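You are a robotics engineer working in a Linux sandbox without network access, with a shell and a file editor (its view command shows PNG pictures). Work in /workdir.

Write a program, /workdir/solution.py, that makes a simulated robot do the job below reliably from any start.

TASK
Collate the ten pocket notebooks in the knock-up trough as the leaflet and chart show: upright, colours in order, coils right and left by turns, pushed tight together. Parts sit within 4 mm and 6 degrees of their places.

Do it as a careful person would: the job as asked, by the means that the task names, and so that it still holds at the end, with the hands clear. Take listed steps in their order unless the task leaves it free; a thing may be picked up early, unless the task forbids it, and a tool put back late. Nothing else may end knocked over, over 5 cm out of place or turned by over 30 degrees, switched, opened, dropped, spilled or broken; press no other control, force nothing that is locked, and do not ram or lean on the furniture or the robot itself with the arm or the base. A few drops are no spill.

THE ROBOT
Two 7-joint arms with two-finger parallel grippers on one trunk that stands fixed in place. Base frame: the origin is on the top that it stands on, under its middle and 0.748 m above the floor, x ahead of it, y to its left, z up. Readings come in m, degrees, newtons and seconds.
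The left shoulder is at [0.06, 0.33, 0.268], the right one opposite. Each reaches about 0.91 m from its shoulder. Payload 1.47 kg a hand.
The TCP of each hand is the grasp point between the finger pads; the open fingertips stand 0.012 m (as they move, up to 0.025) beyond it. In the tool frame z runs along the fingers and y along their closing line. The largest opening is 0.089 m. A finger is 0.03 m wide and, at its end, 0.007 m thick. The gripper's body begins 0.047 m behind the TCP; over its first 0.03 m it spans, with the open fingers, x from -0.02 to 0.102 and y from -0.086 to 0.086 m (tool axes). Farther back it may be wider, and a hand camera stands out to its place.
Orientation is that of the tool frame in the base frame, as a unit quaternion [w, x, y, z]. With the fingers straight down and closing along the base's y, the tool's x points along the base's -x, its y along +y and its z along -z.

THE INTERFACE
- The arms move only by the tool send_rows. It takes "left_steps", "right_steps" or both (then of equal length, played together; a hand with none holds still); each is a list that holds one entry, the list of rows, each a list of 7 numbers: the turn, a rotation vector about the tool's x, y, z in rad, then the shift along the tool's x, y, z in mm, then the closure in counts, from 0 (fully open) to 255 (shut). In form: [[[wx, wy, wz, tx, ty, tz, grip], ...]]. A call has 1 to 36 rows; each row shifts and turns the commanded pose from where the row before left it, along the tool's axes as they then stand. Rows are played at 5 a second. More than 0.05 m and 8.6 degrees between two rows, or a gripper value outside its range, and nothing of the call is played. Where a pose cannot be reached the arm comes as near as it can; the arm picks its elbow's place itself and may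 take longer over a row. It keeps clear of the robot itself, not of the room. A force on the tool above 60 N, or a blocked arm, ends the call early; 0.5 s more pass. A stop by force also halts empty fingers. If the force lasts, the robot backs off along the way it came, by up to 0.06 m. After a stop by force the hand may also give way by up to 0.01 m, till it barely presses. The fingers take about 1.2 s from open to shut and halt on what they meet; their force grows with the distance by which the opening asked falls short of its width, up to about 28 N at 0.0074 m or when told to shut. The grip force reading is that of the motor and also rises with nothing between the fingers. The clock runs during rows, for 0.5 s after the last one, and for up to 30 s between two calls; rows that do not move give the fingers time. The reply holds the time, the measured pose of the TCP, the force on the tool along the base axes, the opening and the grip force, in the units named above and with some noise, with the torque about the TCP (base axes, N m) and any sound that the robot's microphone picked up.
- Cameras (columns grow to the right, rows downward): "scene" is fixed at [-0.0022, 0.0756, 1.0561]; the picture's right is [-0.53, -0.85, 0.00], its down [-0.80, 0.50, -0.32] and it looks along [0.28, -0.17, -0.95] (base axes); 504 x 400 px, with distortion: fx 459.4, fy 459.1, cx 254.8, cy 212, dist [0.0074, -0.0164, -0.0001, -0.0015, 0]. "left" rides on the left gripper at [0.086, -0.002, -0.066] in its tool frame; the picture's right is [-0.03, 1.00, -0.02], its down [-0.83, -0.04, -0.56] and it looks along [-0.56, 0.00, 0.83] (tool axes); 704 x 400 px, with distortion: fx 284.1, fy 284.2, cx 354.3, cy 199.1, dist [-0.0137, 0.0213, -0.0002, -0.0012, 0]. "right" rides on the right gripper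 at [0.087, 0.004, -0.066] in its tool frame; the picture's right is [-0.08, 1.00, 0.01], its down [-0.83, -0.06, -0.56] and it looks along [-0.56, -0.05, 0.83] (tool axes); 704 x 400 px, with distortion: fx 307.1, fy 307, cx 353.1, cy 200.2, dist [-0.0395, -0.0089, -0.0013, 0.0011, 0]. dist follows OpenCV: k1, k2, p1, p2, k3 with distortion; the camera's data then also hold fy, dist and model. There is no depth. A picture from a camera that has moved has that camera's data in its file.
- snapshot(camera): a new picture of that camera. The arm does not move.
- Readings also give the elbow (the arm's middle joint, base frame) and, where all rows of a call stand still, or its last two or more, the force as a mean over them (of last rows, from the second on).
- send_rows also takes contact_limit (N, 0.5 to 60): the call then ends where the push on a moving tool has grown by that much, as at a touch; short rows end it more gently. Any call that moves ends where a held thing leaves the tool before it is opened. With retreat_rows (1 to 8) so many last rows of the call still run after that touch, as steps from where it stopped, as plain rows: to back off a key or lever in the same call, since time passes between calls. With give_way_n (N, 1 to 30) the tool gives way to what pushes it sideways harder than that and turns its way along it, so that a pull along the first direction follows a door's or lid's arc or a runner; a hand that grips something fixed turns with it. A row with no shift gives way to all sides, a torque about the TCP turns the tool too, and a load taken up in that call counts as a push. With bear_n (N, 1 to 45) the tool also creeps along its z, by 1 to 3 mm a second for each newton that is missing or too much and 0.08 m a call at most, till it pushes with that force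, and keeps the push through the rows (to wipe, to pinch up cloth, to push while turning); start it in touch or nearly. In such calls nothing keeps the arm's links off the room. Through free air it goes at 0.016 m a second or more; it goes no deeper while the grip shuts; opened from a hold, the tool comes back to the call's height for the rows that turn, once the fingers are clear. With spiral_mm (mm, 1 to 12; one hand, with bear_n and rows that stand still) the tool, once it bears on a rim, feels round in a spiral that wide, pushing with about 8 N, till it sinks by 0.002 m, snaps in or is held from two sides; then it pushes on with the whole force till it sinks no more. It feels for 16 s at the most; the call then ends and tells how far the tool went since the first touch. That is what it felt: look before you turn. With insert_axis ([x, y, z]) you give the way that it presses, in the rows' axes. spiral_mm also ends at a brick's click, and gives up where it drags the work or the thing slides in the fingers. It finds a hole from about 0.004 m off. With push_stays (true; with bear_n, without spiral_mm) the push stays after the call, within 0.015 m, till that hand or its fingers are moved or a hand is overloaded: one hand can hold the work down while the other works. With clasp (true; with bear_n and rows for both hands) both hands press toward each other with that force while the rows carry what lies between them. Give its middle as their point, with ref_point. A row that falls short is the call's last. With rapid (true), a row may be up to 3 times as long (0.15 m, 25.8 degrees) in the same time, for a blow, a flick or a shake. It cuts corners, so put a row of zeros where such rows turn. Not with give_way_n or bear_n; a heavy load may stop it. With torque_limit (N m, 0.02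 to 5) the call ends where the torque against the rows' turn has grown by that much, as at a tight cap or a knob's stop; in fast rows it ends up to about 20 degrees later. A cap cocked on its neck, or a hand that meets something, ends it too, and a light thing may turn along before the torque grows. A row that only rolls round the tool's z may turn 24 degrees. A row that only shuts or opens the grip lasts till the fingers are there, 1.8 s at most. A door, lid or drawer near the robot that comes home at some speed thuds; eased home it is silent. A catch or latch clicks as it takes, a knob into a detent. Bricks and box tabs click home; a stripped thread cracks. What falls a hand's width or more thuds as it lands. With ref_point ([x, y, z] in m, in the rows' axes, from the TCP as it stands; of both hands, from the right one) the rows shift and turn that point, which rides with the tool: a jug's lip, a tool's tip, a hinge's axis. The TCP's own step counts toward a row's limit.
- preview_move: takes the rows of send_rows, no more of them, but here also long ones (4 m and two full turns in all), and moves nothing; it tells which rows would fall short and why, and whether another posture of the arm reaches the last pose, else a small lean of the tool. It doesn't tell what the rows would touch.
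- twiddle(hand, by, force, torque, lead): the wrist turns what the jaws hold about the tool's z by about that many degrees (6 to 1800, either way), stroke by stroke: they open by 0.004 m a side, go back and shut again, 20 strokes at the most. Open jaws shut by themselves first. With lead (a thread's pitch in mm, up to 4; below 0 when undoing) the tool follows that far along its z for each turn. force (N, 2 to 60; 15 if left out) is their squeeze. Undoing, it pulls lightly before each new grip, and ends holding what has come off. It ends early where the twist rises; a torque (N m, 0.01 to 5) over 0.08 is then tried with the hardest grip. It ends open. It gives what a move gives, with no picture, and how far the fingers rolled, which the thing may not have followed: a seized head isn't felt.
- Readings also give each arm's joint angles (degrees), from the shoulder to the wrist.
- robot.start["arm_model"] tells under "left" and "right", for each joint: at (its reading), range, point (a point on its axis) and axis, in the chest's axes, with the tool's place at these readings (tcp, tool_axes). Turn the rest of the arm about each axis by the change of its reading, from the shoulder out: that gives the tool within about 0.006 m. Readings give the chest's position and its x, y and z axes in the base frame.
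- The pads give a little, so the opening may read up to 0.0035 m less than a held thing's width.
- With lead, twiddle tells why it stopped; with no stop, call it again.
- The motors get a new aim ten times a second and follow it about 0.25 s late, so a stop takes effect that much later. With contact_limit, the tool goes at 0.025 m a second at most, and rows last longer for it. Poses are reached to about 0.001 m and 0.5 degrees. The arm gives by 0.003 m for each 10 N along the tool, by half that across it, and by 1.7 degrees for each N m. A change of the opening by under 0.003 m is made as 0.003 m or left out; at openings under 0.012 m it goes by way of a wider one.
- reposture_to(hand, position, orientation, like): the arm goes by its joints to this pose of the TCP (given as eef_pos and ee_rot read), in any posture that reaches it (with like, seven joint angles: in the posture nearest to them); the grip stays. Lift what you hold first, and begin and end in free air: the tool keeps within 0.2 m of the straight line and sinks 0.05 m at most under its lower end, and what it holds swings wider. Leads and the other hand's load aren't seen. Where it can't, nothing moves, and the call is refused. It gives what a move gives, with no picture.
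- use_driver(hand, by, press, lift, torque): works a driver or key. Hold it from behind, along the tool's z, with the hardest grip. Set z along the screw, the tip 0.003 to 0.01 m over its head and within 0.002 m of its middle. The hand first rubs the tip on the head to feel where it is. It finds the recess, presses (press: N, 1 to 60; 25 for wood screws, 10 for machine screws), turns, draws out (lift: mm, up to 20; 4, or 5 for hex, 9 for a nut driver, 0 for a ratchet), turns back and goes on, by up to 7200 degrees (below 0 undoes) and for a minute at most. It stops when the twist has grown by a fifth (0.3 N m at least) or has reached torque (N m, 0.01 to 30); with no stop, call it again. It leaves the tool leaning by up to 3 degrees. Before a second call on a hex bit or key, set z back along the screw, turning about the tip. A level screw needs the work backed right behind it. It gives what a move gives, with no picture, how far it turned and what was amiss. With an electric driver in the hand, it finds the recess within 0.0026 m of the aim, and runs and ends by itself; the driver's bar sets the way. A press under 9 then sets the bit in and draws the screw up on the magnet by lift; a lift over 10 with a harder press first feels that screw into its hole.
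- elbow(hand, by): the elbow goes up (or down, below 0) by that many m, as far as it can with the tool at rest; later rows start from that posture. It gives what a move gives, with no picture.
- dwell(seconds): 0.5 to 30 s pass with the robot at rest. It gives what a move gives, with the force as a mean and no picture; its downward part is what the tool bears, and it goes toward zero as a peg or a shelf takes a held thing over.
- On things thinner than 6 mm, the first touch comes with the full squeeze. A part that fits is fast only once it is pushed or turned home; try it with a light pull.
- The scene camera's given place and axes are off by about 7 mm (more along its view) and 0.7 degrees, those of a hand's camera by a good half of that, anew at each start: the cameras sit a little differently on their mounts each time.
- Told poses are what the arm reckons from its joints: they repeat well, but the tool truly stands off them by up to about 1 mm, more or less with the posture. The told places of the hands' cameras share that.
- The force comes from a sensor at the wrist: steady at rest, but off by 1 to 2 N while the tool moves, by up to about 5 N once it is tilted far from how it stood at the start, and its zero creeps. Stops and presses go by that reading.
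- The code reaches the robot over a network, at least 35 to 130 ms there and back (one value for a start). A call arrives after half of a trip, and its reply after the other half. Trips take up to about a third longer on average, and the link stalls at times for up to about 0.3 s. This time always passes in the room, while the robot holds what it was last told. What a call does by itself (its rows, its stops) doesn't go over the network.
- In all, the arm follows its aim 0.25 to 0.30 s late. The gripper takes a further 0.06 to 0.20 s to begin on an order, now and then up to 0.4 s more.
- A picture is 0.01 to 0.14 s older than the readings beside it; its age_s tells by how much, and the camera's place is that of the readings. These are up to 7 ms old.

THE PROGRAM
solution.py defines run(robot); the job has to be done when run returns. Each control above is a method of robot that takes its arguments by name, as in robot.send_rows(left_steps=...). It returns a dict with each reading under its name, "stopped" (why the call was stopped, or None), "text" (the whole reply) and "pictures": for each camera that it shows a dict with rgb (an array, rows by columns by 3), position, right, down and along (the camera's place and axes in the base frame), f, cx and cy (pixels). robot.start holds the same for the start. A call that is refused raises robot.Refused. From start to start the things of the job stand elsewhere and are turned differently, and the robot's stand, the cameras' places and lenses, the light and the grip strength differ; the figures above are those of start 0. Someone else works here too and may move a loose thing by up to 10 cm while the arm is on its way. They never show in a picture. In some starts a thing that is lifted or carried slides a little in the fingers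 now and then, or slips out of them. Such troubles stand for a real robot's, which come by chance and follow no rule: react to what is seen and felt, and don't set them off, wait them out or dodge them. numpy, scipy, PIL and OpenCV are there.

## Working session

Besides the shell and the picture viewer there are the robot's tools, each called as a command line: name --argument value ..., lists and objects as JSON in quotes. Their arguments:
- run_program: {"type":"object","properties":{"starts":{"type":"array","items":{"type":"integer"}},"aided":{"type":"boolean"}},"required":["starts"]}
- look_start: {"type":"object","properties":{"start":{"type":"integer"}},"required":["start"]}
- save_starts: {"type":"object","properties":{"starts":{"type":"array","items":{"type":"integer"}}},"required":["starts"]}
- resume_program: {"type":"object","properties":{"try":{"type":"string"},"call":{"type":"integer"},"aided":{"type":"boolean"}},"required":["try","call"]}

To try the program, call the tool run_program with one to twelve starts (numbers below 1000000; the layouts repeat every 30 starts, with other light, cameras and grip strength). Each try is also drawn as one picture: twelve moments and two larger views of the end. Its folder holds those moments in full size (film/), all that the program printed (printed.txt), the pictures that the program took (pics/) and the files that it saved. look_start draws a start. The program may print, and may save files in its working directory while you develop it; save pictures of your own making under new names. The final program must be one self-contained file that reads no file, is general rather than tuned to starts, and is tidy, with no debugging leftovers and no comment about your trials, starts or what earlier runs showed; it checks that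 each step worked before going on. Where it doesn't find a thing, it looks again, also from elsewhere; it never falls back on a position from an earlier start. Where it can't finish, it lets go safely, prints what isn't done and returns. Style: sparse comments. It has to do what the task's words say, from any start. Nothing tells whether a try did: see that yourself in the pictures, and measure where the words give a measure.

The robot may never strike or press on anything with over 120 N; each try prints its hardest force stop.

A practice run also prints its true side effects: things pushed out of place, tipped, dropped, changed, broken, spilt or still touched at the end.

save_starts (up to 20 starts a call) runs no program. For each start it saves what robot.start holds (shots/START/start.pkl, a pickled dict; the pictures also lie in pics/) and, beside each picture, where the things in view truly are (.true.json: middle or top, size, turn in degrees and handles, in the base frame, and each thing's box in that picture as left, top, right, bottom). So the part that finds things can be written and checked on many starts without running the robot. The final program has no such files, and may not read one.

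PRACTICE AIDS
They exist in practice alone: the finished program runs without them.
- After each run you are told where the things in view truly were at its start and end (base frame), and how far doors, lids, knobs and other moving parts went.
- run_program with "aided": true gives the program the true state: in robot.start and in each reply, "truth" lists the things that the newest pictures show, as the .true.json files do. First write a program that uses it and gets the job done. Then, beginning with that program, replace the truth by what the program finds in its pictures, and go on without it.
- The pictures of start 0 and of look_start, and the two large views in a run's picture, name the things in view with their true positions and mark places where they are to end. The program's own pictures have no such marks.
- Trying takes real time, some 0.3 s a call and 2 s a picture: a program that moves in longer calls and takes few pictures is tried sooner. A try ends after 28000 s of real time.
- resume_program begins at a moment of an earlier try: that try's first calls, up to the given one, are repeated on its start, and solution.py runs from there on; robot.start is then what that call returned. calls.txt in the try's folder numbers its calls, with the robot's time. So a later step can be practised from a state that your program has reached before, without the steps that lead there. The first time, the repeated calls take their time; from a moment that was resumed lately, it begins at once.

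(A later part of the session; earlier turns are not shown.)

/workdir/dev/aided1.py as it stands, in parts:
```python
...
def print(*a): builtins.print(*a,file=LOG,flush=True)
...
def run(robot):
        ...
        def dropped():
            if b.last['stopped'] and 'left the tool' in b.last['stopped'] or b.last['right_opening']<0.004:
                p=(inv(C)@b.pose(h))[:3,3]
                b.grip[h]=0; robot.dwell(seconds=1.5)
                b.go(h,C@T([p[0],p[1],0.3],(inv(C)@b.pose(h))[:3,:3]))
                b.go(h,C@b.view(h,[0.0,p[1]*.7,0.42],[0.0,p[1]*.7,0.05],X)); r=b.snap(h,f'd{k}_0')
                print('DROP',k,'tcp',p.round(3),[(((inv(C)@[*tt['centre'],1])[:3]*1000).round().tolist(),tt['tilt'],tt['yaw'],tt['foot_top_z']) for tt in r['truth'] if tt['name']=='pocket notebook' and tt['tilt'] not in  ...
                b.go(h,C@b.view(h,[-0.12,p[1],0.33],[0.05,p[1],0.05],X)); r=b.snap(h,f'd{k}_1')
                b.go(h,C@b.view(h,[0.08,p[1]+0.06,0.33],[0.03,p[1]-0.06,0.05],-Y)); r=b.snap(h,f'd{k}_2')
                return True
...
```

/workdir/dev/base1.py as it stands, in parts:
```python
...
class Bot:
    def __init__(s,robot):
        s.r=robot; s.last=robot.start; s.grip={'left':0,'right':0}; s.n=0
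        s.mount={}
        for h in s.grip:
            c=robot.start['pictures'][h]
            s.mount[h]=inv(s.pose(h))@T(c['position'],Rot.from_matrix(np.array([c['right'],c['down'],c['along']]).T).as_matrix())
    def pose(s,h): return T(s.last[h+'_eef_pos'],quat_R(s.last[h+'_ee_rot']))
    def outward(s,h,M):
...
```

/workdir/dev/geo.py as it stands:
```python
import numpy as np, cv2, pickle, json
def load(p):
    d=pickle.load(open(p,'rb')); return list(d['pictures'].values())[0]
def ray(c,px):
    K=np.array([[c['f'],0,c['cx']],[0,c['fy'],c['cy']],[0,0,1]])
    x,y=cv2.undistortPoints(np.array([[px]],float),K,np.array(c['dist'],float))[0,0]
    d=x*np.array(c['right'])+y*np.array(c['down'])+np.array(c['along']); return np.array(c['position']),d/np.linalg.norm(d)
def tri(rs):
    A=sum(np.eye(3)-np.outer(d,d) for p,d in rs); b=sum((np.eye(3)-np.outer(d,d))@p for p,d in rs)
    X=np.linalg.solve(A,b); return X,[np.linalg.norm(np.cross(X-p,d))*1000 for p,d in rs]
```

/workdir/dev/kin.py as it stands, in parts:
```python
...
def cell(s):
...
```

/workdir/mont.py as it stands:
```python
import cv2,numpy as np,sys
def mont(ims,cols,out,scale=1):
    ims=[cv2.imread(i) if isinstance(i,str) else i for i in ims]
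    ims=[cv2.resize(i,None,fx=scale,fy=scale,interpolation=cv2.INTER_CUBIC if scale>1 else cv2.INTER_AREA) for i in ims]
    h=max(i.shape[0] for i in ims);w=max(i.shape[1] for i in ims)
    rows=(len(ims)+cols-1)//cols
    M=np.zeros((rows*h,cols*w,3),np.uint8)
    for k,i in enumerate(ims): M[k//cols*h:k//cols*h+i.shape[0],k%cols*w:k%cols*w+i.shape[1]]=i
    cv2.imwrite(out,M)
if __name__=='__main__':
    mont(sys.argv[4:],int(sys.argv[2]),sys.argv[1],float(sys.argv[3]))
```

run_program --starts '[0,1,2,3,4,5,6,7,8,9,10,14]' --aided true

```text
start 0: the program ran to its end; ended at 276 s after 167 calls; force stops 0; side effects: none; picture: runs/007_start0/film.png
truly, at the start (base frame, m): pocket notebook middle [0.308, 0.08, 0.066], turned -97.0 degrees; pocket notebook middle [0.348, 0.076, 0.066], turned -97.0 degrees; pocket notebook middle [0.389, 0.071, 0.066], turned -97.0 degrees; pocket notebook middle [0.227, 0.09, 0.066], turned -97.0 degrees; pocket notebook middle [0.181, -0.308, 0.066], turned -97.0 degrees; pocket notebook middle [0.222, -0.312, 0.066], turned -97.0 degrees; pocket notebook middle [0.262, -0.317, 0.066], turned -97.0 degrees; pocket notebook middle [0.303, -0.322, 0.066], turned -97.0 degrees; pocket notebook middle [0.267, 0.085, 0.066], turned -97.0 degrees; pocket notebook middle [0.344, -0.326, 0.066], turned -97.0 degrees; collating chart middle [0.525, -0.372, 0.196], turned -97.0 degrees; leaflet middle [0.573, 0.045, 0.201], turned -97.0 degrees
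truly, at the end (base frame, m): pocket notebook middle [0.278, -0.116, 0.097], turned -97.0 degrees; pocket notebook middle [0.286, -0.12, 0.094], turned 83.0 degrees; pocket notebook middle [0.316, -0.123, 0.083], turned 83.0 degrees; pocket notebook middle [0.263, -0.117, 0.103], turned -96.0 degrees; pocket notebook middle [0.301, -0.121, 0.089], turned 83.0 degrees; pocket notebook middle [0.294, -0.118, 0.091], turned -97.0 degrees; pocket notebook middle [0.324, -0.124, 0.08], turned -97.0 degrees; pocket notebook middle [0.332, -0.125, 0.077], turned 83.0 degrees; pocket notebook middle [0.27, -0.118, 0.1], turned 83.0 degrees; pocket notebook middle [0.309, -0.121, 0.086], turned -97.0 degrees; leaflet middle [0.573, 0.045, 0.201], turned -97.0 degrees; collating chart middle [0.525, -0.372, 0.196], turned -97.0 degrees

start 1: the program ran to its end; ended at 272 s after 165 calls; force stops 0; side effects: none; picture: runs/007_start1/film.png
truly, at the start (base frame, m): pocket notebook middle [0.378, 0.217, 0.061], turned -96.0 degrees; pocket notebook middle [0.415, 0.212, 0.061], turned -96.0 degrees; pocket notebook middle [0.452, 0.208, 0.061], turned -96.0 degrees; pocket notebook middle [0.304, 0.225, 0.061], turned -96.0 degrees; pocket notebook middle [0.26, -0.173, 0.061], turned -96.0 degrees; pocket notebook middle [0.297, -0.177, 0.061], turned -96.0 degrees; pocket notebook middle [0.334, -0.181, 0.061], turned -96.0 degrees; pocket notebook middle [0.372, -0.185, 0.061], turned -96.0 degrees; pocket notebook middle [0.341, 0.221, 0.061], turned -96.0 degrees; pocket notebook middle [0.409, -0.189, 0.061], turned -96.0 degrees; collating chart middle [0.594, -0.23, 0.195], turned -95.0 degrees; leaflet middle [0.643, 0.182,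 0.206], turned -96.0 degrees
truly, at the end (base frame, m): pocket notebook middle [0.35, 0.019, 0.09], turned -96.0 degrees; pocket notebook middle [0.356, 0.018, 0.087], turned 84.0 degrees; pocket notebook middle [0.384, 0.014, 0.077], turned 84.0 degrees; pocket notebook middle [0.335, 0.021, 0.095], turned -96.0 degrees; pocket notebook middle [0.37, 0.015, 0.082], turned 84.0 degrees; pocket notebook middle [0.363, 0.017, 0.085], turned -96.0 degrees; pocket notebook middle [0.391, 0.014, 0.074], turned -96.0 degrees; pocket notebook middle [0.398, 0.013, 0.072], turned 84.0 degrees; pocket notebook middle [0.343, 0.019, 0.092], turned 84.0 degrees; pocket notebook middle [0.377, 0.015, 0.08], turned -96.0 degrees; leaflet middle [0.643, 0.182, 0.206], turned -96.0 degrees; collating chart middle [0.594, -0.23, 0.195], turned -95.0 degrees

start 2: the program ran to its end; ended at 266 s after 165 calls; force stops 0; side effects: none; picture: runs/007_start2/film.png
truly, at the start (base frame, m): pocket notebook middle [0.35, 0.139, 0.062], turned -97.0 degrees; pocket notebook middle [0.388, 0.135, 0.062], turned -97.0 degrees; pocket notebook middle [0.426, 0.13, 0.062], turned -97.0 degrees; pocket notebook middle [0.275, 0.148, 0.062], turned -97.0 degrees; pocket notebook middle [0.226, -0.249, 0.062], turned -97.0 degrees; pocket notebook middle [0.264, -0.253, 0.062], turned -97.0 degrees; pocket notebook middle [0.301, -0.258, 0.062], turned -97.0 degrees; pocket notebook middle [0.339, -0.262, 0.062], turned -97.0 degrees; pocket notebook middle [0.313, 0.144, 0.062], turned -97.0 degrees; pocket notebook middle [0.377, -0.267, 0.062], turned -97.0 degrees; collating chart middle [0.564, -0.315, 0.204], turned -97.0 degrees; leaflet middle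 [0.615, 0.099, 0.203], turned -95.0 degrees
truly, at the end (base frame, m): pocket notebook middle [0.319, -0.057, 0.091], turned -97.0 degrees; pocket notebook middle [0.326, -0.061, 0.089], turned 83.0 degrees; pocket notebook middle [0.355, -0.064, 0.078], turned 83.0 degrees; pocket notebook middle [0.305, -0.057, 0.096], turned -97.0 degrees; pocket notebook middle [0.34, -0.062, 0.083], turned 83.0 degrees; pocket notebook middle [0.334, -0.059, 0.086], turned -97.0 degrees; pocket notebook middle [0.362, -0.064, 0.076], turned -97.0 degrees; pocket notebook middle [0.369, -0.064, 0.073], turned 83.0 degrees; pocket notebook middle [0.312, -0.059, 0.094], turned 83.0 degrees; pocket notebook middle [0.348, -0.061, 0.081], turned -97.0 degrees; leaflet middle [0.615, 0.099, 0.203], turned -95.0 degrees; collating chart middle [0.564, -0.315, 0.204], turned -97.0 degrees

start 3: the program ran to its end; ended at 276 s after 165 calls; force stops 0; side effects: none; picture: runs/007_start3/film.png
truly, at the start (base frame, m): pocket notebook middle [0.349, 0.13, 0.071], turned -93.0 degrees; pocket notebook middle [0.39, 0.127, 0.071], turned -93.0 degrees; pocket notebook middle [0.432, 0.125, 0.071], turned -93.0 degrees; pocket notebook middle [0.266, 0.134, 0.071], turned -93.0 degrees; pocket notebook middle [0.243, -0.265, 0.071], turned -93.0 degrees; pocket notebook middle [0.284, -0.267, 0.071], turned -93.0 degrees; pocket notebook middle [0.325, -0.27, 0.071], turned -93.0 degrees; pocket notebook middle [0.367, -0.272, 0.071], turned -93.0 degrees; pocket notebook middle [0.308, 0.132, 0.071], turned -93.0 degrees; pocket notebook middle [0.408, -0.275, 0.071], turned -93.0 degrees; collating chart middle [0.591, -0.31, 0.205], turned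 -93.0 degrees; leaflet middle [0.615, 0.109, 0.209], turned -93.0 degrees
truly, at the end (base frame, m): pocket notebook middle [0.33, -0.071, 0.103], turned -93.0 degrees; pocket notebook middle [0.338, -0.071, 0.1], turned 87.0 degrees; pocket notebook middle [0.369, -0.072, 0.089], turned 87.0 degrees; pocket notebook middle [0.315, -0.068, 0.109], turned -93.0 degrees; pocket notebook middle [0.354, -0.071, 0.095], turned 87.0 degrees; pocket notebook middle [0.346, -0.07, 0.098], turned -93.0 degrees; pocket notebook middle [0.377, -0.072, 0.086], turned -93.0 degrees; pocket notebook middle [0.385, -0.072, 0.083], turned 87.0 degrees; pocket notebook middle [0.323, -0.069, 0.106], turned 87.0 degrees; pocket notebook middle [0.361, -0.071, 0.092], turned -93.0 degrees; leaflet middle [0.615, 0.109, 0.209], turned -93.0 degrees; collating chart middle [0.591, -0.31, 0.205], turned -93.0 degrees

start 4: the program ran to its end; ended at 272 s after 165 calls; force stops 0; side effects: none; picture: runs/007_start4/film.png
truly, at the start (base frame, m): pocket notebook middle [0.208, 0.153, 0.071], turned -77.0 degrees; pocket notebook middle [0.247, 0.162, 0.071], turned -77.0 degrees; pocket notebook middle [0.285, 0.171, 0.071], turned -77.0 degrees; pocket notebook middle [0.13, 0.135, 0.071], turned -77.0 degrees; pocket notebook middle [0.219, -0.255, 0.071], turned -77.0 degrees; pocket notebook middle [0.258, -0.246, 0.071], turned -77.0 degrees; pocket notebook middle [0.297, -0.237, 0.071], turned -77.0 degrees; pocket notebook middle [0.336, -0.228, 0.071], turned -77.0 degrees; pocket notebook middle [0.169, 0.144, 0.071], turned -77.0 degrees; pocket notebook middle [0.375, -0.219, 0.071], turned -77.0 degrees; leaflet middle [0.467,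 0.209, 0.2], turned -78.0 degrees; collating chart middle [0.563, -0.202, 0.211], turned -77.0 degrees
truly, at the end (base frame, m): pocket notebook middle [0.245, -0.042, 0.102], turned -77.0 degrees; pocket notebook middle [0.253, -0.042, 0.099], turned 103.0 degrees; pocket notebook middle [0.282, -0.035, 0.088], turned 103.0 degrees; pocket notebook middle [0.231, -0.047, 0.108], turned -77.0 degrees; pocket notebook middle [0.268, -0.039, 0.094], turned 103.0 degrees; pocket notebook middle [0.26, -0.039, 0.097], turned -77.0 degrees; pocket notebook middle [0.29, -0.033, 0.086], turned -77.0 degrees; pocket notebook middle [0.297, -0.032, 0.083], turned 103.0 degrees; pocket notebook middle [0.238, -0.045, 0.105], turned 103.0 degrees; pocket notebook middle [0.275, -0.036, 0.091], turned -77.0 degrees; leaflet middle [0.467, 0.209, 0.2], turned -78.0 degrees; collating chart middle [0.563, -0.202, 0.211], turned -77.0 degrees

start 5: the program ran to its end; ended at 280 s after 165 calls; force stops 0; side effects: none; picture: runs/007_start5/film.png
truly, at the start (base frame, m): pocket notebook middle [0.354, 0.229, 0.068], turned -103.0 degrees; pocket notebook middle [0.392, 0.221, 0.068], turned -103.0 degrees; pocket notebook middle [0.43, 0.212, 0.068], turned -103.0 degrees; pocket notebook middle [0.277, 0.247, 0.068], turned -103.0 degrees; pocket notebook middle [0.188, -0.143, 0.068], turned -103.0 degrees; pocket notebook middle [0.226, -0.152, 0.068], turned -103.0 degrees; pocket notebook middle [0.265, -0.161, 0.068], turned -103.0 degrees; pocket notebook middle [0.303, -0.17, 0.068], turned -103.0 degrees; pocket notebook middle [0.315, 0.238, 0.068], turned -103.0 degrees; pocket notebook middle [0.342, -0.178, 0.068], turned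 -103.0 degrees; collating chart middle [0.523, -0.245, 0.208], turned -103.0 degrees; leaflet middle [0.616, 0.164, 0.204], turned -103.0 degrees
truly, at the end (base frame, m): pocket notebook middle [0.306, 0.036, 0.098], turned -103.0 degrees; pocket notebook middle [0.313, 0.034, 0.095], turned 77.0 degrees; pocket notebook middle [0.342, 0.027, 0.085], turned 77.0 degrees; pocket notebook middle [0.291, 0.038, 0.104], turned -103.0 degrees; pocket notebook middle [0.327, 0.03, 0.09], turned 77.0 degrees; pocket notebook middle [0.32, 0.031, 0.093], turned -103.0 degrees; pocket notebook middle [0.349, 0.024, 0.082], turned -103.0 degrees; pocket notebook middle [0.356, 0.023, 0.079], turned 77.0 degrees; pocket notebook middle [0.299, 0.038, 0.101], turned 77.0 degrees; pocket notebook middle [0.334, 0.028, 0.087], turned -103.0 degrees; leaflet middle [0.616, 0.164, 0.204], turned -103.0 degrees; collating chart middle [0.523, -0.245, 0.208], turned -103.0 degrees

start 6: the program ran to its end; ended at 267 s after 165 calls; force stops 0; side effects: none; picture: runs/007_start6/film.png
truly, at the start (base frame, m): pocket notebook middle [0.334, 0.151, 0.064], turned -98.0 degrees; pocket notebook middle [0.374, 0.145, 0.064], turned -98.0 degrees; pocket notebook middle [0.415, 0.139, 0.064], turned -98.0 degrees; pocket notebook middle [0.252, 0.162, 0.064], turned -98.0 degrees; pocket notebook middle [0.197, -0.234, 0.064], turned -98.0 degrees; pocket notebook middle [0.238, -0.24, 0.064], turned -98.0 degrees; pocket notebook middle [0.278, -0.245, 0.064], turned -98.0 degrees; pocket notebook middle [0.319, -0.251, 0.064], turned -98.0 degrees; pocket notebook middle [0.293, 0.156, 0.064], turned -98.0 degrees; pocket notebook middle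 [0.36, -0.257, 0.064], turned -98.0 degrees; collating chart middle [0.54, -0.307, 0.204], turned -98.0 degrees; leaflet middle [0.6, 0.1, 0.192], turned -101.0 degrees
truly, at the end (base frame, m): pocket notebook middle [0.299, -0.045, 0.096], turned -98.0 degrees; pocket notebook middle [0.307, -0.049, 0.093], turned 82.0 degrees; pocket notebook middle [0.337, -0.052, 0.082], turned 82.0 degrees; pocket notebook middle [0.284, -0.043, 0.102], turned -98.0 degrees; pocket notebook middle [0.322, -0.049, 0.088], turned 82.0 degrees; pocket notebook middle [0.314, -0.048, 0.09], turned -98.0 degrees; pocket notebook middle [0.345, -0.053, 0.079], turned -98.0 degrees; pocket notebook middle [0.353, -0.054, 0.076], turned 82.0 degrees; pocket notebook middle [0.291, -0.045, 0.099], turned 82.0 degrees; pocket notebook middle [0.33, -0.05, 0.085], turned -98.0 degrees; leaflet middle [0.6, 0.1, 0.192], turned -101.0 degrees; collating chart middle [0.54, -0.307, 0.204], turned -98.0 degrees

start 7: the program ran to its end; ended at 272 s after 165 calls; force stops 0; side effects: none; picture: runs/007_start7/film.png
truly, at the start (base frame, m): pocket notebook middle [0.23, 0.181, 0.071], turned -76.0 degrees; pocket notebook middle [0.269, 0.191, 0.071], turned -76.0 degrees; pocket notebook middle [0.307, 0.201, 0.071], turned -76.0 degrees; pocket notebook middle [0.154, 0.162, 0.071], turned -76.0 degrees; pocket notebook middle [0.254, -0.226, 0.071], turned -76.0 degrees; pocket notebook middle [0.292, -0.216, 0.071], turned -76.0 degrees; pocket notebook middle [0.33, -0.206, 0.071], turned -76.0 degrees; pocket notebook middle [0.368, -0.196, 0.071], turned -76.0 degrees; pocket notebook middle [0.192, 0.171, 0.071], turned -76.0 degrees;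 pocket notebook middle [0.407, -0.186, 0.071], turned -76.0 degrees; leaflet middle [0.493, 0.244, 0.213], turned -76.0 degrees; collating chart middle [0.595, -0.155, 0.198], turned -76.0 degrees
truly, at the end (base frame, m): pocket notebook middle [0.277, -0.014, 0.101], turned -76.0 degrees; pocket notebook middle [0.284, -0.011, 0.098], turned 104.0 degrees; pocket notebook middle [0.312, -0.003, 0.088], turned 104.0 degrees; pocket notebook middle [0.262, -0.018, 0.107], turned -76.0 degrees; pocket notebook middle [0.298, -0.008, 0.093], turned 104.0 degrees; pocket notebook middle [0.291, -0.01, 0.096], turned -76.0 degrees; pocket notebook middle [0.32, -0.002, 0.085], turned -76.0 degrees; pocket notebook middle [0.327, -0.001, 0.082], turned 104.0 degrees; pocket notebook middle [0.269, -0.015, 0.104], turned 104.0 degrees; pocket notebook middle [0.306, -0.007, 0.09], turned -76.0 degrees; leaflet middle [0.493, 0.244, 0.213], turned -76.0 degrees; collating chart middle [0.595, -0.155, 0.198], turned -76.0 degrees

start 8: the program ran to its end; ended at 276 s after 165 calls; force stops 0; side effects: none; picture: runs/007_start8/film.png
truly, at the start (base frame, m): pocket notebook middle [0.317, 0.049, 0.065], turned -94.0 degrees; pocket notebook middle [0.358, 0.046, 0.065], turned -94.0 degrees; pocket notebook middle [0.399, 0.043, 0.065], turned -94.0 degrees; pocket notebook middle [0.235, 0.054, 0.065], turned -94.0 degrees; pocket notebook middle [0.21, -0.345, 0.065], turned -94.0 degrees; pocket notebook middle [0.251, -0.348, 0.065], turned -94.0 degrees; pocket notebook middle [0.292, -0.351, 0.065], turned -94.0 degrees; pocket notebook middle [0.332, -0.353, 0.065], turned -94.0 degrees; pocket notebook middle [0.276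, 0.051, 0.065], turned -94.0 degrees; pocket notebook middle [0.373, -0.356, 0.065], turned -94.0 degrees; collating chart middle [0.567, -0.384, 0.193], turned -94.0 degrees; leaflet middle [0.583, 0.027, 0.202], turned -94.0 degrees
truly, at the end (base frame, m): pocket notebook middle [0.297, -0.15, 0.096], turned -94.0 degrees; pocket notebook middle [0.305, -0.151, 0.093], turned 86.0 degrees; pocket notebook middle [0.335, -0.152, 0.082], turned 86.0 degrees; pocket notebook middle [0.281, -0.149, 0.102], turned -93.0 degrees; pocket notebook middle [0.32, -0.151, 0.088], turned 86.0 degrees; pocket notebook middle [0.312, -0.152, 0.091], turned -94.0 degrees; pocket notebook middle [0.343, -0.154, 0.079], turned -94.0 degrees; pocket notebook middle [0.351, -0.154, 0.077], turned 86.0 degrees; pocket notebook middle [0.289, -0.149, 0.099], turned 86.0 degrees; pocket notebook middle [0.328, -0.151, 0.085], turned -94.0 degrees; leaflet middle [0.583, 0.027, 0.202], turned -94.0 degrees; collating chart middle [0.567, -0.384, 0.193], turned -94.0 degrees

start 9: the program ran to its end; ended at 256 s after 165 calls; force stops 0; side effects: none; picture: runs/007_start9/film.png
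truly, at the start (base frame, m): pocket notebook middle [0.224, 0.204, 0.075], turned -78.0 degrees; pocket notebook middle [0.266, 0.213, 0.075], turned -78.0 degrees; pocket notebook middle [0.307, 0.222, 0.075], turned -78.0 degrees; pocket notebook middle [0.141, 0.185, 0.075], turned -78.0 degrees; pocket notebook middle [0.227, -0.205, 0.075], turned -78.0 degrees; pocket notebook middle [0.269, -0.196, 0.075], turned -78.0 degrees; pocket notebook middle [0.31, -0.187, 0.075], turned -78.0 degrees; pocket notebook middle [0.352, -0.178, 0.075], turned -78.0 degrees; pocket notebook middle [0.182, 0.194, 0.075], turned -78.0 degrees; pocket notebook middle [0.394, -0.169, 0.075], turned -78.0 degrees; leaflet middle [0.489, 0.257, 0.214], turned -78.0 degrees; collating chart middle [0.58, -0.153, 0.212], turned -78.0 degrees
truly, at the end (base frame, m): pocket notebook middle [0.271, 0.009, 0.105], turned -78.0 degrees; pocket notebook middle [0.279, 0.009, 0.102], turned 102.0 degrees; pocket notebook middle [0.302, 0.016, 0.093], turned 102.0 degrees; pocket notebook middle [0.255, 0.007, 0.111], turned -78.0 degrees; pocket notebook middle [0.229, -0.205, 0.075], turned -77.0 degrees; pocket notebook middle [0.287, 0.012, 0.099], turned -78.0 degrees; pocket notebook middle [0.31, 0.017, 0.09], turned -78.0 degrees; pocket notebook middle [0.318, 0.018, 0.087], turned 102.0 degrees; pocket notebook middle [0.263, 0.006, 0.108], turned 103.0 degrees; pocket notebook middle [0.294, 0.015, 0.096], turned -78.0 degrees; leaflet middle [0.489, 0.257, 0.214], turned -78.0 degrees; collating chart middle [0.58, -0.153, 0.212], turned -78.0 degrees

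start 10: the program ran to its end; ended at 262 s after 165 calls; force stops 0; side effects: none; picture: runs/007_start10/film.png
truly, at the start (base frame, m): pocket notebook middle [0.294, 0.183, 0.071], turned -98.0 degrees; pocket notebook middle [0.334, 0.177, 0.071], turned -98.0 degrees; pocket notebook middle [0.373, 0.172, 0.071], turned -98.0 degrees; pocket notebook middle [0.215, 0.195, 0.071], turned -98.0 degrees; pocket notebook middle [0.157, -0.201, 0.071], turned -98.0 degrees; pocket notebook middle [0.197, -0.207, 0.071], turned -98.0 degrees; pocket notebook middle [0.236, -0.213, 0.071], turned -98.0 degrees; pocket notebook middle [0.276, -0.218, 0.071], turned -98.0 degrees; pocket notebook middle [0.254, 0.189, 0.071], turned -98.0 degrees; pocket notebook middle [0.316, -0.224, 0.071], turned -98.0 degrees; collating chart middle [0.5, -0.276, 0.217], turned -98.0 degrees; leaflet middle [0.561, 0.139, 0.198], turned -98.0 degrees
truly, at the end (base frame, m): pocket notebook middle [0.261, -0.013, 0.102], turned -98.0 degrees; pocket notebook middle [0.268, -0.017, 0.1], turned 82.0 degrees; pocket notebook middle [0.298, -0.021, 0.089], turned 82.0 degrees; pocket notebook middle [0.246, -0.012, 0.108], turned -98.0 degrees; pocket notebook middle [0.284, -0.018, 0.094], turned 82.0 degrees; pocket notebook middle [0.276, -0.016, 0.097], turned -98.0 degrees; pocket notebook middle [0.306, -0.021, 0.086], turned -98.0 degrees; pocket notebook middle [0.313, -0.022, 0.083], turned 82.0 degrees; pocket notebook middle [0.253, -0.014, 0.105], turned 82.0 degrees; pocket notebook middle [0.291, -0.018, 0.091], turned -98.0 degrees; leaflet middle [0.561, 0.139, 0.198], turned -98.0 degrees; collating chart middle [0.5, -0.276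, 0.217], turned -98.0 degrees

start 14: the program ran to its end; ended at 266 s after 167 calls; force stops 0; side effects: none; picture: runs/007_start14/film.png
truly, at the start (base frame, m): pocket notebook middle [0.163, 0.182, 0.07], turned -58.0 degrees; pocket notebook middle [0.197, 0.203, 0.07], turned -58.0 degrees; pocket notebook middle [0.231, 0.224, 0.07], turned -58.0 degrees; pocket notebook middle [0.095, 0.139, 0.07], turned -58.0 degrees; pocket notebook middle [0.306, -0.2, 0.07], turned -58.0 degrees; pocket notebook middle [0.34, -0.179, 0.07], turned -58.0 degrees; pocket notebook middle [0.374, -0.158, 0.07], turned -58.0 degrees; pocket notebook middle [0.408, -0.137, 0.07], turned -58.0 degrees; pocket notebook middle [0.129, 0.161, 0.07], turned -58.0 degrees; pocket notebook middle [0.442, -0.116, 0.07], turned -58.0 degrees; leaflet middle [0.396, 0.32, 0.215], turned -58.0 degrees; collating chart middle [0.617, -0.037, 0.204], turned -58.0 degrees
truly, at the end (base frame, m): pocket notebook middle [0.164, 0.184, 0.07], turned -58.0 degrees; pocket notebook middle [0.172, 0.032, 0.035], turned 144.0 degrees; pocket notebook middle [0.297, 0.031, 0.087], turned 122.0 degrees; pocket notebook middle [0.266, 0.009, 0.101], turned -58.0 degrees; pocket notebook middle [0.284, 0.023, 0.093], turned 122.0 degrees; pocket notebook middle [0.279, 0.016, 0.095], turned -58.0 degrees; pocket notebook middle [0.305, 0.032, 0.084], turned -58.0 degrees; pocket notebook middle [0.31, 0.038, 0.082], turned 122.0 degrees; pocket notebook middle [0.272, 0.014, 0.098], turned 122.0 degrees; pocket notebook middle [0.291, 0.026, 0.09], turned -58.0 degrees; leaflet middle [0.396, 0.32, 0.215], turned -58.0 degrees; collating chart middle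 [0.617, -0.037, 0.204], turned -58.0 degrees
```

```bash
cd /workdir; for s in 0 1 2 3 4 5 6 7 8 9 10 14; do echo "-- $s" $(grep "^==" runs/007_start$s/log.txt | grep -v " 0 90$" | tr '\n' ' '); grep -E "^inhand" runs/007_start$s/log.txt | sed 's/inhand \[//; s/\].*//' | awk '{if ($2*$2+$3*$3>5) printf "slide %d: %s; ", NR-1,$0}'; grep -A1 -E "left the tool" runs/007_start$s/log.txt | cut -c1-260; grep DROP runs/007_start$s/log.txt; done; python3 - <<'E'
import sys,glob; sys.path.insert(0,'dev')
from geo import *
from mont import mont
f=sorted(glob.glob('runs/007_start14/d*.pkl'))[:3]+['runs/007_start14/g1.pkl','runs/007_start14/c1.pkl','runs/007_start14/c8.pkl','runs/006_start12/c4.pkl','runs/006_start12/c7.pkl','runs/007_start3/p9.pkl']
mont([np.array(load(x)['rgb'])[...,::-1] for x in f],3,'v/a.jpg',0.9)
E
```

```text
-- 0 == book 4 -15 90
-- 1
-- 2
-- 3
-- 4
-- 5
-- 6
-- 7
-- 8
-- 9 == book 9 0 -90
slide 3:  0.5  0.3 -6.6; slide 6:  0.3 -1.1 -7.2; STOP stopped in row 4 (right hand): the held thing left the tool; the commanded pose is now the measured one
lift right err [ 0.3 -0.6  0.7] [ 0.07  0.09 -0.44] [49.6, -58.0, -11.5, 165.7, -10.1, 72.1, -56.3] F [0.2, -0.1, -0.3] open 0.0 18.8 t 130.1 ['stopped in row 4 (right hand): the held thing left the tool; the commanded pose is now the measured one']
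 right err [-0.3 -0.3 -0.1] [ 0.07  0.09 -0.  ] [50.8, -56.1, -8.3, 145.1, -6.6, 90.6, -56.9] F [-0.1, -0.1, -0.1] open 0.0796 0.0 t 133.6 []
DROP 4 tcp [-0.086 -0.2    0.179] []
-- 10
-- 14 == book 8 0 -90 == book 9 0 -90
slide 0: -0.7 -0.4 -5.5; slide 3:  1.  -0.1 -3.2; STOP stopped in row 13 (right hand): the held thing left the tool; the commanded pose is now the measured one
carry right err [-108.2   -1.9  -49.1] [  4.81   5.49 -96.51] [47.2, 5.1, 20.7, 101.0, 1.4, 78.7, 29.2] F [0.3, 0.5, 0.2] open 0.0 22.9 t 180.7 ['heard: thud', 'stopped in row 13 (right hand): the held thing left the tool; the commanded pose is now the measure
 right err [-0.2  0.1 -0.3] [-0.04  0.11  0.  ] [47.1, 4.8, 20.8, 97.6, 1.4, 82.3, 29.3] F [-0.1, -0.1, 0.5] open 0.0803 0.0 t 184.1 []
--
STOP stopped in row 4 (right hand): the held thing left the tool; the commanded pose is now the measured one
lift right err [-0.1  0.4 -0.7] [-0.16 -0.04 -0.01] [39.9, 16.4, 42.3, 109.4, -13.1, 58.8, -34.1] F [0.3, 0.0, 0.4] open 0.0 22.1 t 202.1 ['stopped in row 4 (right hand): the held thing left the tool; the commanded pose is now the measured one']
 right err [-0.6  0.1 -0.3] [-0.21 -0.14 -0.  ] [39.2, 11.3, 44.1, 93.4, -8.3, 78.5, -37.3] F [0.5, 0.3, 0.4] open 0.0803 0.0 t 205.6 []
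DROP 6 tcp [0.031 0.108 0.277] [([-71.0, 68.0, 27.0], 90, 144.0, [-0.003, 0.073])]
DROP 7 tcp [0.    0.2   0.172] [([-71.0, 68.0, 27.0], 90, 144.0, [-0.003, 0.073])]
```

View /workdir/v/a.jpg

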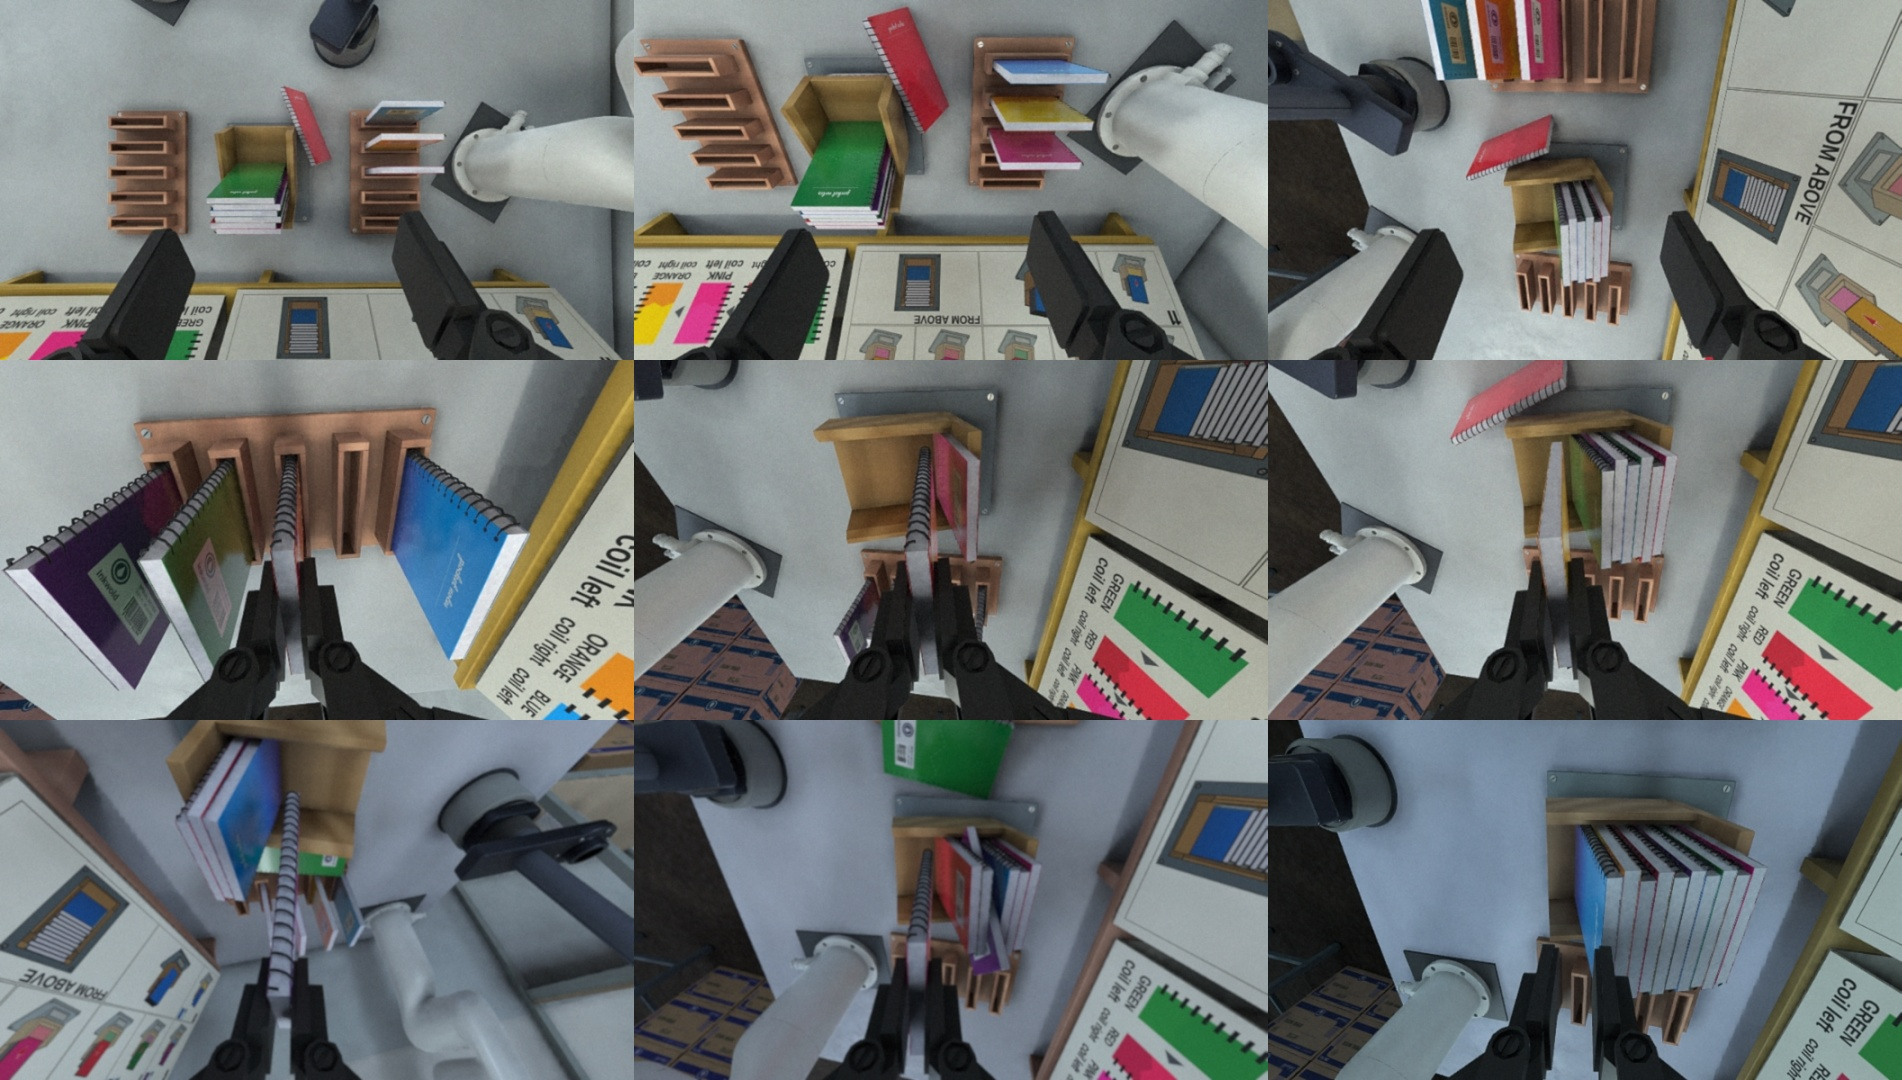

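```bash
cd /workdir; mkdir -p src; cat > src/a_geometry.py <<'E'
"""Collate ten pocket notebooks in the knock-up trough, in the order of the chart.

Frames (metres, 4x4 matrices):
  bench     midway between the racks, level with their plates; x to the boards, y left, z up
  trough    where floor and back board meet; x into the board, z up along it
  notebook  its middle; x from front cover to back cover, y to the coil, z to its head
"""
import itertools

import cv2
import numpy as np
from scipy.optimize import least_squares, linear_sum_assignment
from scipy.spatial.transform import Rotation

X, Y, Z = np.eye(3)
inv = np.linalg.inv
norm = np.linalg.norm


# ---------------------------------------------------------------- geometry

def unit(v):
    v = np.asarray(v, float)
    return v / np.maximum(norm(v, axis=-1, keepdims=True), 1e-12)


def frame(origin=(0, 0, 0), axes=np.eye(3)):
    m = np.eye(4)
    m[:3, :3], m[:3, 3] = axes, origin
    return m


def turn(axis, degrees):
    return frame(axes=cv2.Rodrigues(np.radians(degrees) * np.asarray(axis, float))[0])


def nudge(change):
    """The frame for a shift (3 numbers) and a rotation vector (3 more)."""
    return frame(change[:3], cv2.Rodrigues(np.array(change[3:6], float))[0])


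def apply(m, points):
    return np.asarray(points, float) @ m[:3, :3].T + m[:3, 3]


def difference(a, b):
    """Shift and rotation vector from a to b, in a's axes."""
    d = inv(a) @ b
    return d[:3, 3], Rotation.from_matrix(d[:3, :3]).as_rotvec()


def lattice(*ticks):
    return np.stack(np.meshgrid(*ticks, indexing="ij"), -1).reshape(-1, len(ticks))


class Box:
    def __init__(self, kind, pose, xs, ys, zs):
        limits = np.sort(np.array([xs, ys, zs], float))
        self.kind = kind
        self.pose = pose @ frame(limits.mean(1))
        self.half = (limits[:, 1] - limits[:, 0]) / 2

    def local(self, points):
        return (points - self.pose[:3, 3]) @ self.pose[:3, :3]

    def distance(self, points):
        d = np.abs(self.local(points)) - self.half
        return norm(np.maximum(d, 0), axis=-1) + np.minimum(d.max(-1), 0)

    def hit(self, origin, rays, grow=0.0):
        """How many ray lengths away each ray enters the box."""
        o, d = self.local(origin), rays @ self.pose[:3, :3] + 1e-12
        a, b = (-self.half - grow - o) / d, (self.half + grow - o) / d
        near, far = np.minimum(a, b).max(-1), np.maximum(a, b).min(-1)
        return np.where((near < far) & (near > 0), near, np.inf)

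    def edges(self, step):
        """Points along the twelve edges, and each one's direction."""
        points, directions = [], []
        for axis in range(3):
            n = max(1, round(2 * self.half[axis] / step))
            ticks = [(-1, 1)] * 3
            ticks[axis] = (np.arange(n) + 0.5) * 2 / n - 1
            points.append(lattice(*ticks) * self.half)
            directions.append(np.tile(self.pose[:3, axis], (4 * n, 1)))
        return apply(self.pose, np.vstack(points)), np.vstack(directions)

    def skin(self, step):
        points = lattice(*[np.linspace(-1, 1, int(2 * h / step) + 2) for h in self.half])
        return apply(self.pose, points[np.abs(points).max(1) == 1] * self.half)


def clearance(points, boxes, radii=0.0):
    """The least distance from the balls to the boxes; exact up to 0.05 m."""
    middle = points.mean(0)
    spread = np.max(norm(points - middle, axis=1) + radii) + 0.05
    return min([np.min(box.distance(points) - radii) for box in boxes
                if box.distance(middle) < spread] + [0.05])


E
cat > src/c_vision.py <<'E'
# ---------------------------------------------------------------- pictures

def hue_and_saturation(rgb):
    rgb = np.asarray(rgb, np.float32)
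    hsv = cv2.cvtColor(rgb.reshape(-1, 1, 3), cv2.COLOR_RGB2HSV).reshape(rgb.shape)
    return hsv[..., 0], hsv[..., 1] * hsv[..., 2] / (hsv[..., 2] + 8)


def hue_gap(a, b):
    return np.abs((a - b + 180) % 360 - 180)


def sample(image, pixels):
    flat = np.asarray(pixels, np.float32).reshape(-1, 2)
    padded = np.vstack([flat, np.zeros((1024 - len(flat) % 1024, 2), np.float32)])
    values = cv2.remap(image, padded.reshape(-1, 1024, 2), None, cv2.INTER_LINEAR,
                       borderMode=cv2.BORDER_REPLICATE)
    return values.reshape(len(padded), -1)[:len(flat)].reshape(pixels.shape[:-1] + image.shape[2:])


def camera_pose(data):
    axes = np.array([data["right"], data["down"], data["along"]]).T
    return frame(data["position"], Rotation.from_matrix(axes).as_matrix())


class Picture:
    """A hand camera's picture, freed of distortion; `free` is where no finger is in it."""

    def __init__(self, data, tool, opening, mount_error):
        self.told = camera_pose(data)
        self.pose = self.told @ mount_error
        self.focal = np.array([data["f"], data.get("fy", data["f"])])
        self.centre = np.array([data["cx"], data["cy"]])
        rgb = np.asarray(data["rgb"], np.float32)
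        self.size = np.array(rgb.shape[1::-1])
        k = np.array([[self.focal[0], 0, self.centre[0]], [0, self.focal[1], self.centre[1]], [0, 0, 1]])
        maps = cv2.initUndistortRectifyMap(k, np.array(data.get("dist", [0] * 5), float), None, k,
                                           rgb.shape[1::-1], cv2.CV_32FC1)
        self.rgb = np.clip(cv2.remap(rgb, *maps, cv2.INTER_CUBIC, borderMode=cv2.BORDER_REPLICATE), 0, 255)
        self.tone = cv2.GaussianBlur(np.log(self.rgb + 0.3 * self.rgb.mean()), (0, 0), 0.6)
        free = cv2.remap(np.ones(rgb.shape[:2], np.uint8), *maps, cv2.INTER_NEAREST)
        for box in finger_boxes(tool, opening):
            cv2.fillConvexPoly(free, cv2.convexHull(self.project(box.skin(1)).astype(np.int32)), 0)
        self.free = cv2.erode(free, np.ones((9, 9), np.uint8), borderValue=0).astype(np.float32)

    @property
    def eye(self):
        return self.pose[:3, 3]

    def project(self, points, pose=None):
        pose = self.pose if pose is None else pose
        p = (points - pose[:3, 3]) @ pose[:3, :3]
        return p[..., :2] / np.maximum(p[..., 2:], 0.005) * self.focal + self.centre

    def rays(self, pixels):
        flat = (pixels - self.centre) / self.focal
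        return unit(flat @ self.pose[:3, :2].T + self.pose[:3, 2])

    def sees(self, points, boxes, grow=-0.0004):
        seen = sample(self.free, self.project(points)) > 0.5
        for box in boxes:
            seen[seen] = box.hit(self.eye, points[seen] - self.eye, grow) > 1
        return seen

    def find_edges(self, targets, boxes, reach, step=0.006):
        """Look up to `reach` pixels across the targets' visible edges for a step in colour."""
        points, directions = map(np.vstack, zip(*[box.edges(step) for box in targets]))
        seen = self.sees(points, boxes)
        points, directions = points[seen], directions[seen]
        at = self.project(points)
        along = unit(self.project(points + 0.001 * directions) - at)
        across = along[:, ::-1] * [1, -1]
        offsets = np.arange(-reach - 1.5, reach + 1.6, 0.5)
        line = at[:, None] + offsets[:, None] * across[:, None]
        profile = np.mean([sample(self.tone, line + d * along[:, None]) for d in (-2, 0, 2)], 0)
        slope, offsets = norm(profile[:, 4:] - profile[:, :-4], axis=2), offsets[3:-3]
        before, middle, after = slope[:, :-2], slope[:, 1:-1], slope[:, 2:]
        peaks = middle * (middle >= before) * (middle > after)
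        best = np.arange(len(at)), np.argmax(peaks * np.exp(-(offsets / reach) ** 2), 1)
        bend = np.minimum(before[best] - 2 * middle[best] + after[best], -1e-6)
        offset = offsets[best[1]] + 0.25 * (before[best] - after[best]) / bend * (peaks[best] > 0)
        weight = np.clip((peaks[best] - 0.04) / 0.12, 0, 1)
        return points, across, at + offset[:, None] * across, weight


def robust(errors, scale):
    return np.sign(errors) * scale * np.sqrt(np.log1p((errors / scale) ** 2))


E
cat > dev/shape.py <<'E'
import sys,pickle,glob
exec(open('/workdir/src/a_geometry.py').read())
def fingertip(opening): return np.sqrt(0.055**2-(opening/2-0.009)**2)-0.030
def finger_boxes(tool, opening):
    tip, y = fingertip(opening), opening / 2
    return [Box("robot", tool, (-0.015, 0.015), (side * y, side * (y + thick)), (tip - a, tip - b))
            for side in (1, -1) for thick, a, b in ((0.007, 0, 0.018), (0.012, 0.018, 0.04), (0.03, 0.04, 0.07))]
exec(open('/workdir/src/c_vision.py').read())
def tool_of(d,h):
    q=d[h+'_ee_rot']; return frame(d[h+'_eef_pos'],Rotation.from_quat([*q[1:],q[0]]).as_matrix())
def loadpic(f,E=np.eye(4)):
    d=pickle.load(open(f,'rb')); h=list(d['pictures'])[0]
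    p=Picture(d['pictures'][h],tool_of(d,h),d[h+'_opening'],E); p.truth=d.get('truth'); p.tool=tool_of(d,h); p.opening=d[h+'_opening']; return p
S0=dict(ra=95,rb=58,zt=-6,rz=0,sa=8,sb=45,sh=30,pa=85,pb=66,pz=-1,pu=1,u0=28.5,z0=13.7,wi=41.2,wo=50.2,L=101.5,hw=50,hc=42,wc=45.6,hb=94,tb=8.5,ft=9,nb=36.3,tilt=20)
def solids(C,s,S,books=True):
    k=s/1000; B=lambda kind,M,x,y,z:Box(kind,M,np.array(x)*k,np.array(y)*k,np.array(z)*k)
    g=type('o',(),S); out=[]
    for side in (1,-1):
        R=C@frame([0,0.2*side,0])
        out.append(B('wood',R,(-g.ra,g.ra),(-g.rb,g.rb),(g.zt,g.rz)))
        for i in range(-2,3):
            out.append(B('wood',R,(40*i-g.sa,40*i+g.sa),(-g.sb,g.sb),(g.rz,g.sh)))
            if books: out.append(B('book',R,(40*i-4,40*i+4),(-39.7,g.nb),(0,124)))
    out.append(B('steel',C,(g.pu-g.pa,g.pu+g.pa),(-g.pb,g.pb),(g.zt,g.pz)))
    TR=C@frame([g.u0*k,0,g.z0*k])@turn(Y,g.tilt)
    out.append(B('wood',TR,(0,g.tb),(-g.wo,g.wo),(-g.ft,g.hb)))
    out.append(B('wood',TR,(-g.L,0),(-g.wi,g.wi),(-g.ft,0)))
    for side in (1,-1):
        out.append(B('wood',TR,(-g.L,0),(side*g.wc,side*g.wo),(-g.ft,g.hw)))
        out.append(B('wood',TR,(-g.L,0),(side*g.wi,side*(g.wc+1.5)),(0,g.hc)))
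    return out
def draw(p,boxes,occl=None,sc=2,col=(0,255,0),im=None):
    if im is None:
        im=cv2.resize((p.rgb[...,::-1]*(0.6+0.4*p.free[...,None])).astype(np.uint8),None,fx=sc,fy=sc,interpolation=cv2.INTER_CUBIC)
    for b in boxes:
        pts,_=b.edges(0.003); pts=pts[p.sees(pts,occl or boxes)]
        for q in (p.project(pts)+.5)*sc-.5: cv2.circle(im,tuple(np.round(q).astype(int)),0 if sc<2 else 1,col,-1)
    return im
def fit(pics,C,s,S,free,reaches=(8,5,3,2,2)):
    keys=list(free); x=np.zeros(11+len(keys))
    def un(x):
        S2=dict(S); S2.update({k:S[k]+v*1000 for k,v in zip(keys,x[11:])})
        return nudge(x[:6]),C@nudge([*x[6:9],0,0,x[9]]),s+x[10],S2
    for r in reaches:
        E,C2,s2,S2=un(x); bx=solids(C2,s2,S2); M=[]
        for p in pics:
            p.pose=p.told@E; m=[]
            for j,b in enumerate(bx):
                pts,n,t,w=p.find_edges([b],bx,r)
                if b.kind=='book': w=w*0.3
                m.append((np.full(len(pts),j),b.local(pts)/b.half,n,t,w))
            M.append([np.concatenate(a) for a in zip(*m)])
        def res(x,raw=False):
            E,C2,s2,S2=un(x); bx=solids(C2,s2,S2); P=np.array([b.pose for b in bx]); Hh=np.array([b.half for b in bx]); out=[]
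            for p,(j,l,n,t,w) in zip(pics,M):
                W=np.einsum('nij,nj->ni',P[j,:3,:3],l*Hh[j])+P[j,:3,3]
                e=((p.project(W,p.told@E)-t)*n).sum(1)
                out.append(e[w>0.5] if raw else robust(e,r/4)*np.sqrt(w))
            if raw: return np.concatenate(out)
            return np.concatenate(out+[x[:6]/0.004,x[6:10]/0.01,x[10:11]/0.00005,x[11:]/0.003])
        x=least_squares(res,x,x_scale=0.001,max_nfev=6).x
    return un(x),x,np.median(np.abs(res(x,True)))
if __name__=='__main__':
    np.set_printoptions(suppress=True,precision=1,linewidth=200)
    S=dict(S0)
    for it in range(2):
        A=[]
        for run in ['007_start3','007_start1','007_start9','007_start6']:
            C,s=pickle.load(open(f'runs/{run}/cell.pkl','rb'))
            pics=[loadpic(f'runs/{run}/right{i}.pkl') for i in range(6)]
            (E,C2,s2,S2),x,e=fit(pics,C,s,S,S)
            print(run,round(s,3),x[:10]*1000,round(e,2)); A.append(list(S2.values()))
        S=dict(zip(S,np.median(A,0))); print({k:(round(float(v),1),round(float(d),1)) for (k,v),d in zip(S.items(),np.std(A,0))})
    sys.path.insert(0,'.'); from mont import mont
    mont([draw(p,solids(C2,s2,S),sc=1.5) for p in pics[1:5]],2,'v/a.jpg')
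E
time python3 dev/shape.py
```

```text
Traceback (most recent call last):
  File "/workdir/dev/shape.py", line 70, in <module>
    pics=[loadpic(f'runs/{run}/right{i}.pkl') for i in range(6)]
          ~~~~~~~^^^^^^^^^^^^^^^^^^^^^^^^^^^^
  File "/workdir/dev/shape.py", line 13, in loadpic
    p=Picture(d['pictures'][h],tool_of(d,h),d[h+'_opening'],E); p.truth=d.get('truth'); p.tool=tool_of(d,h); p.opening=d[h+'_opening']; return p
                               ~~~~~~~^^^^^
  File "/workdir/dev/shape.py", line 10, in tool_of
    q=d[h+'_ee_rot']; return frame(d[h+'_eef_pos'],Rotation.from_quat([*q[1:],q[0]]).as_matrix())
      ~^^^^^^^^^^^^^
KeyError: 'right_ee_rot'

real	0m0.387s
user	0m0.462s
sys	0m0.053s
```

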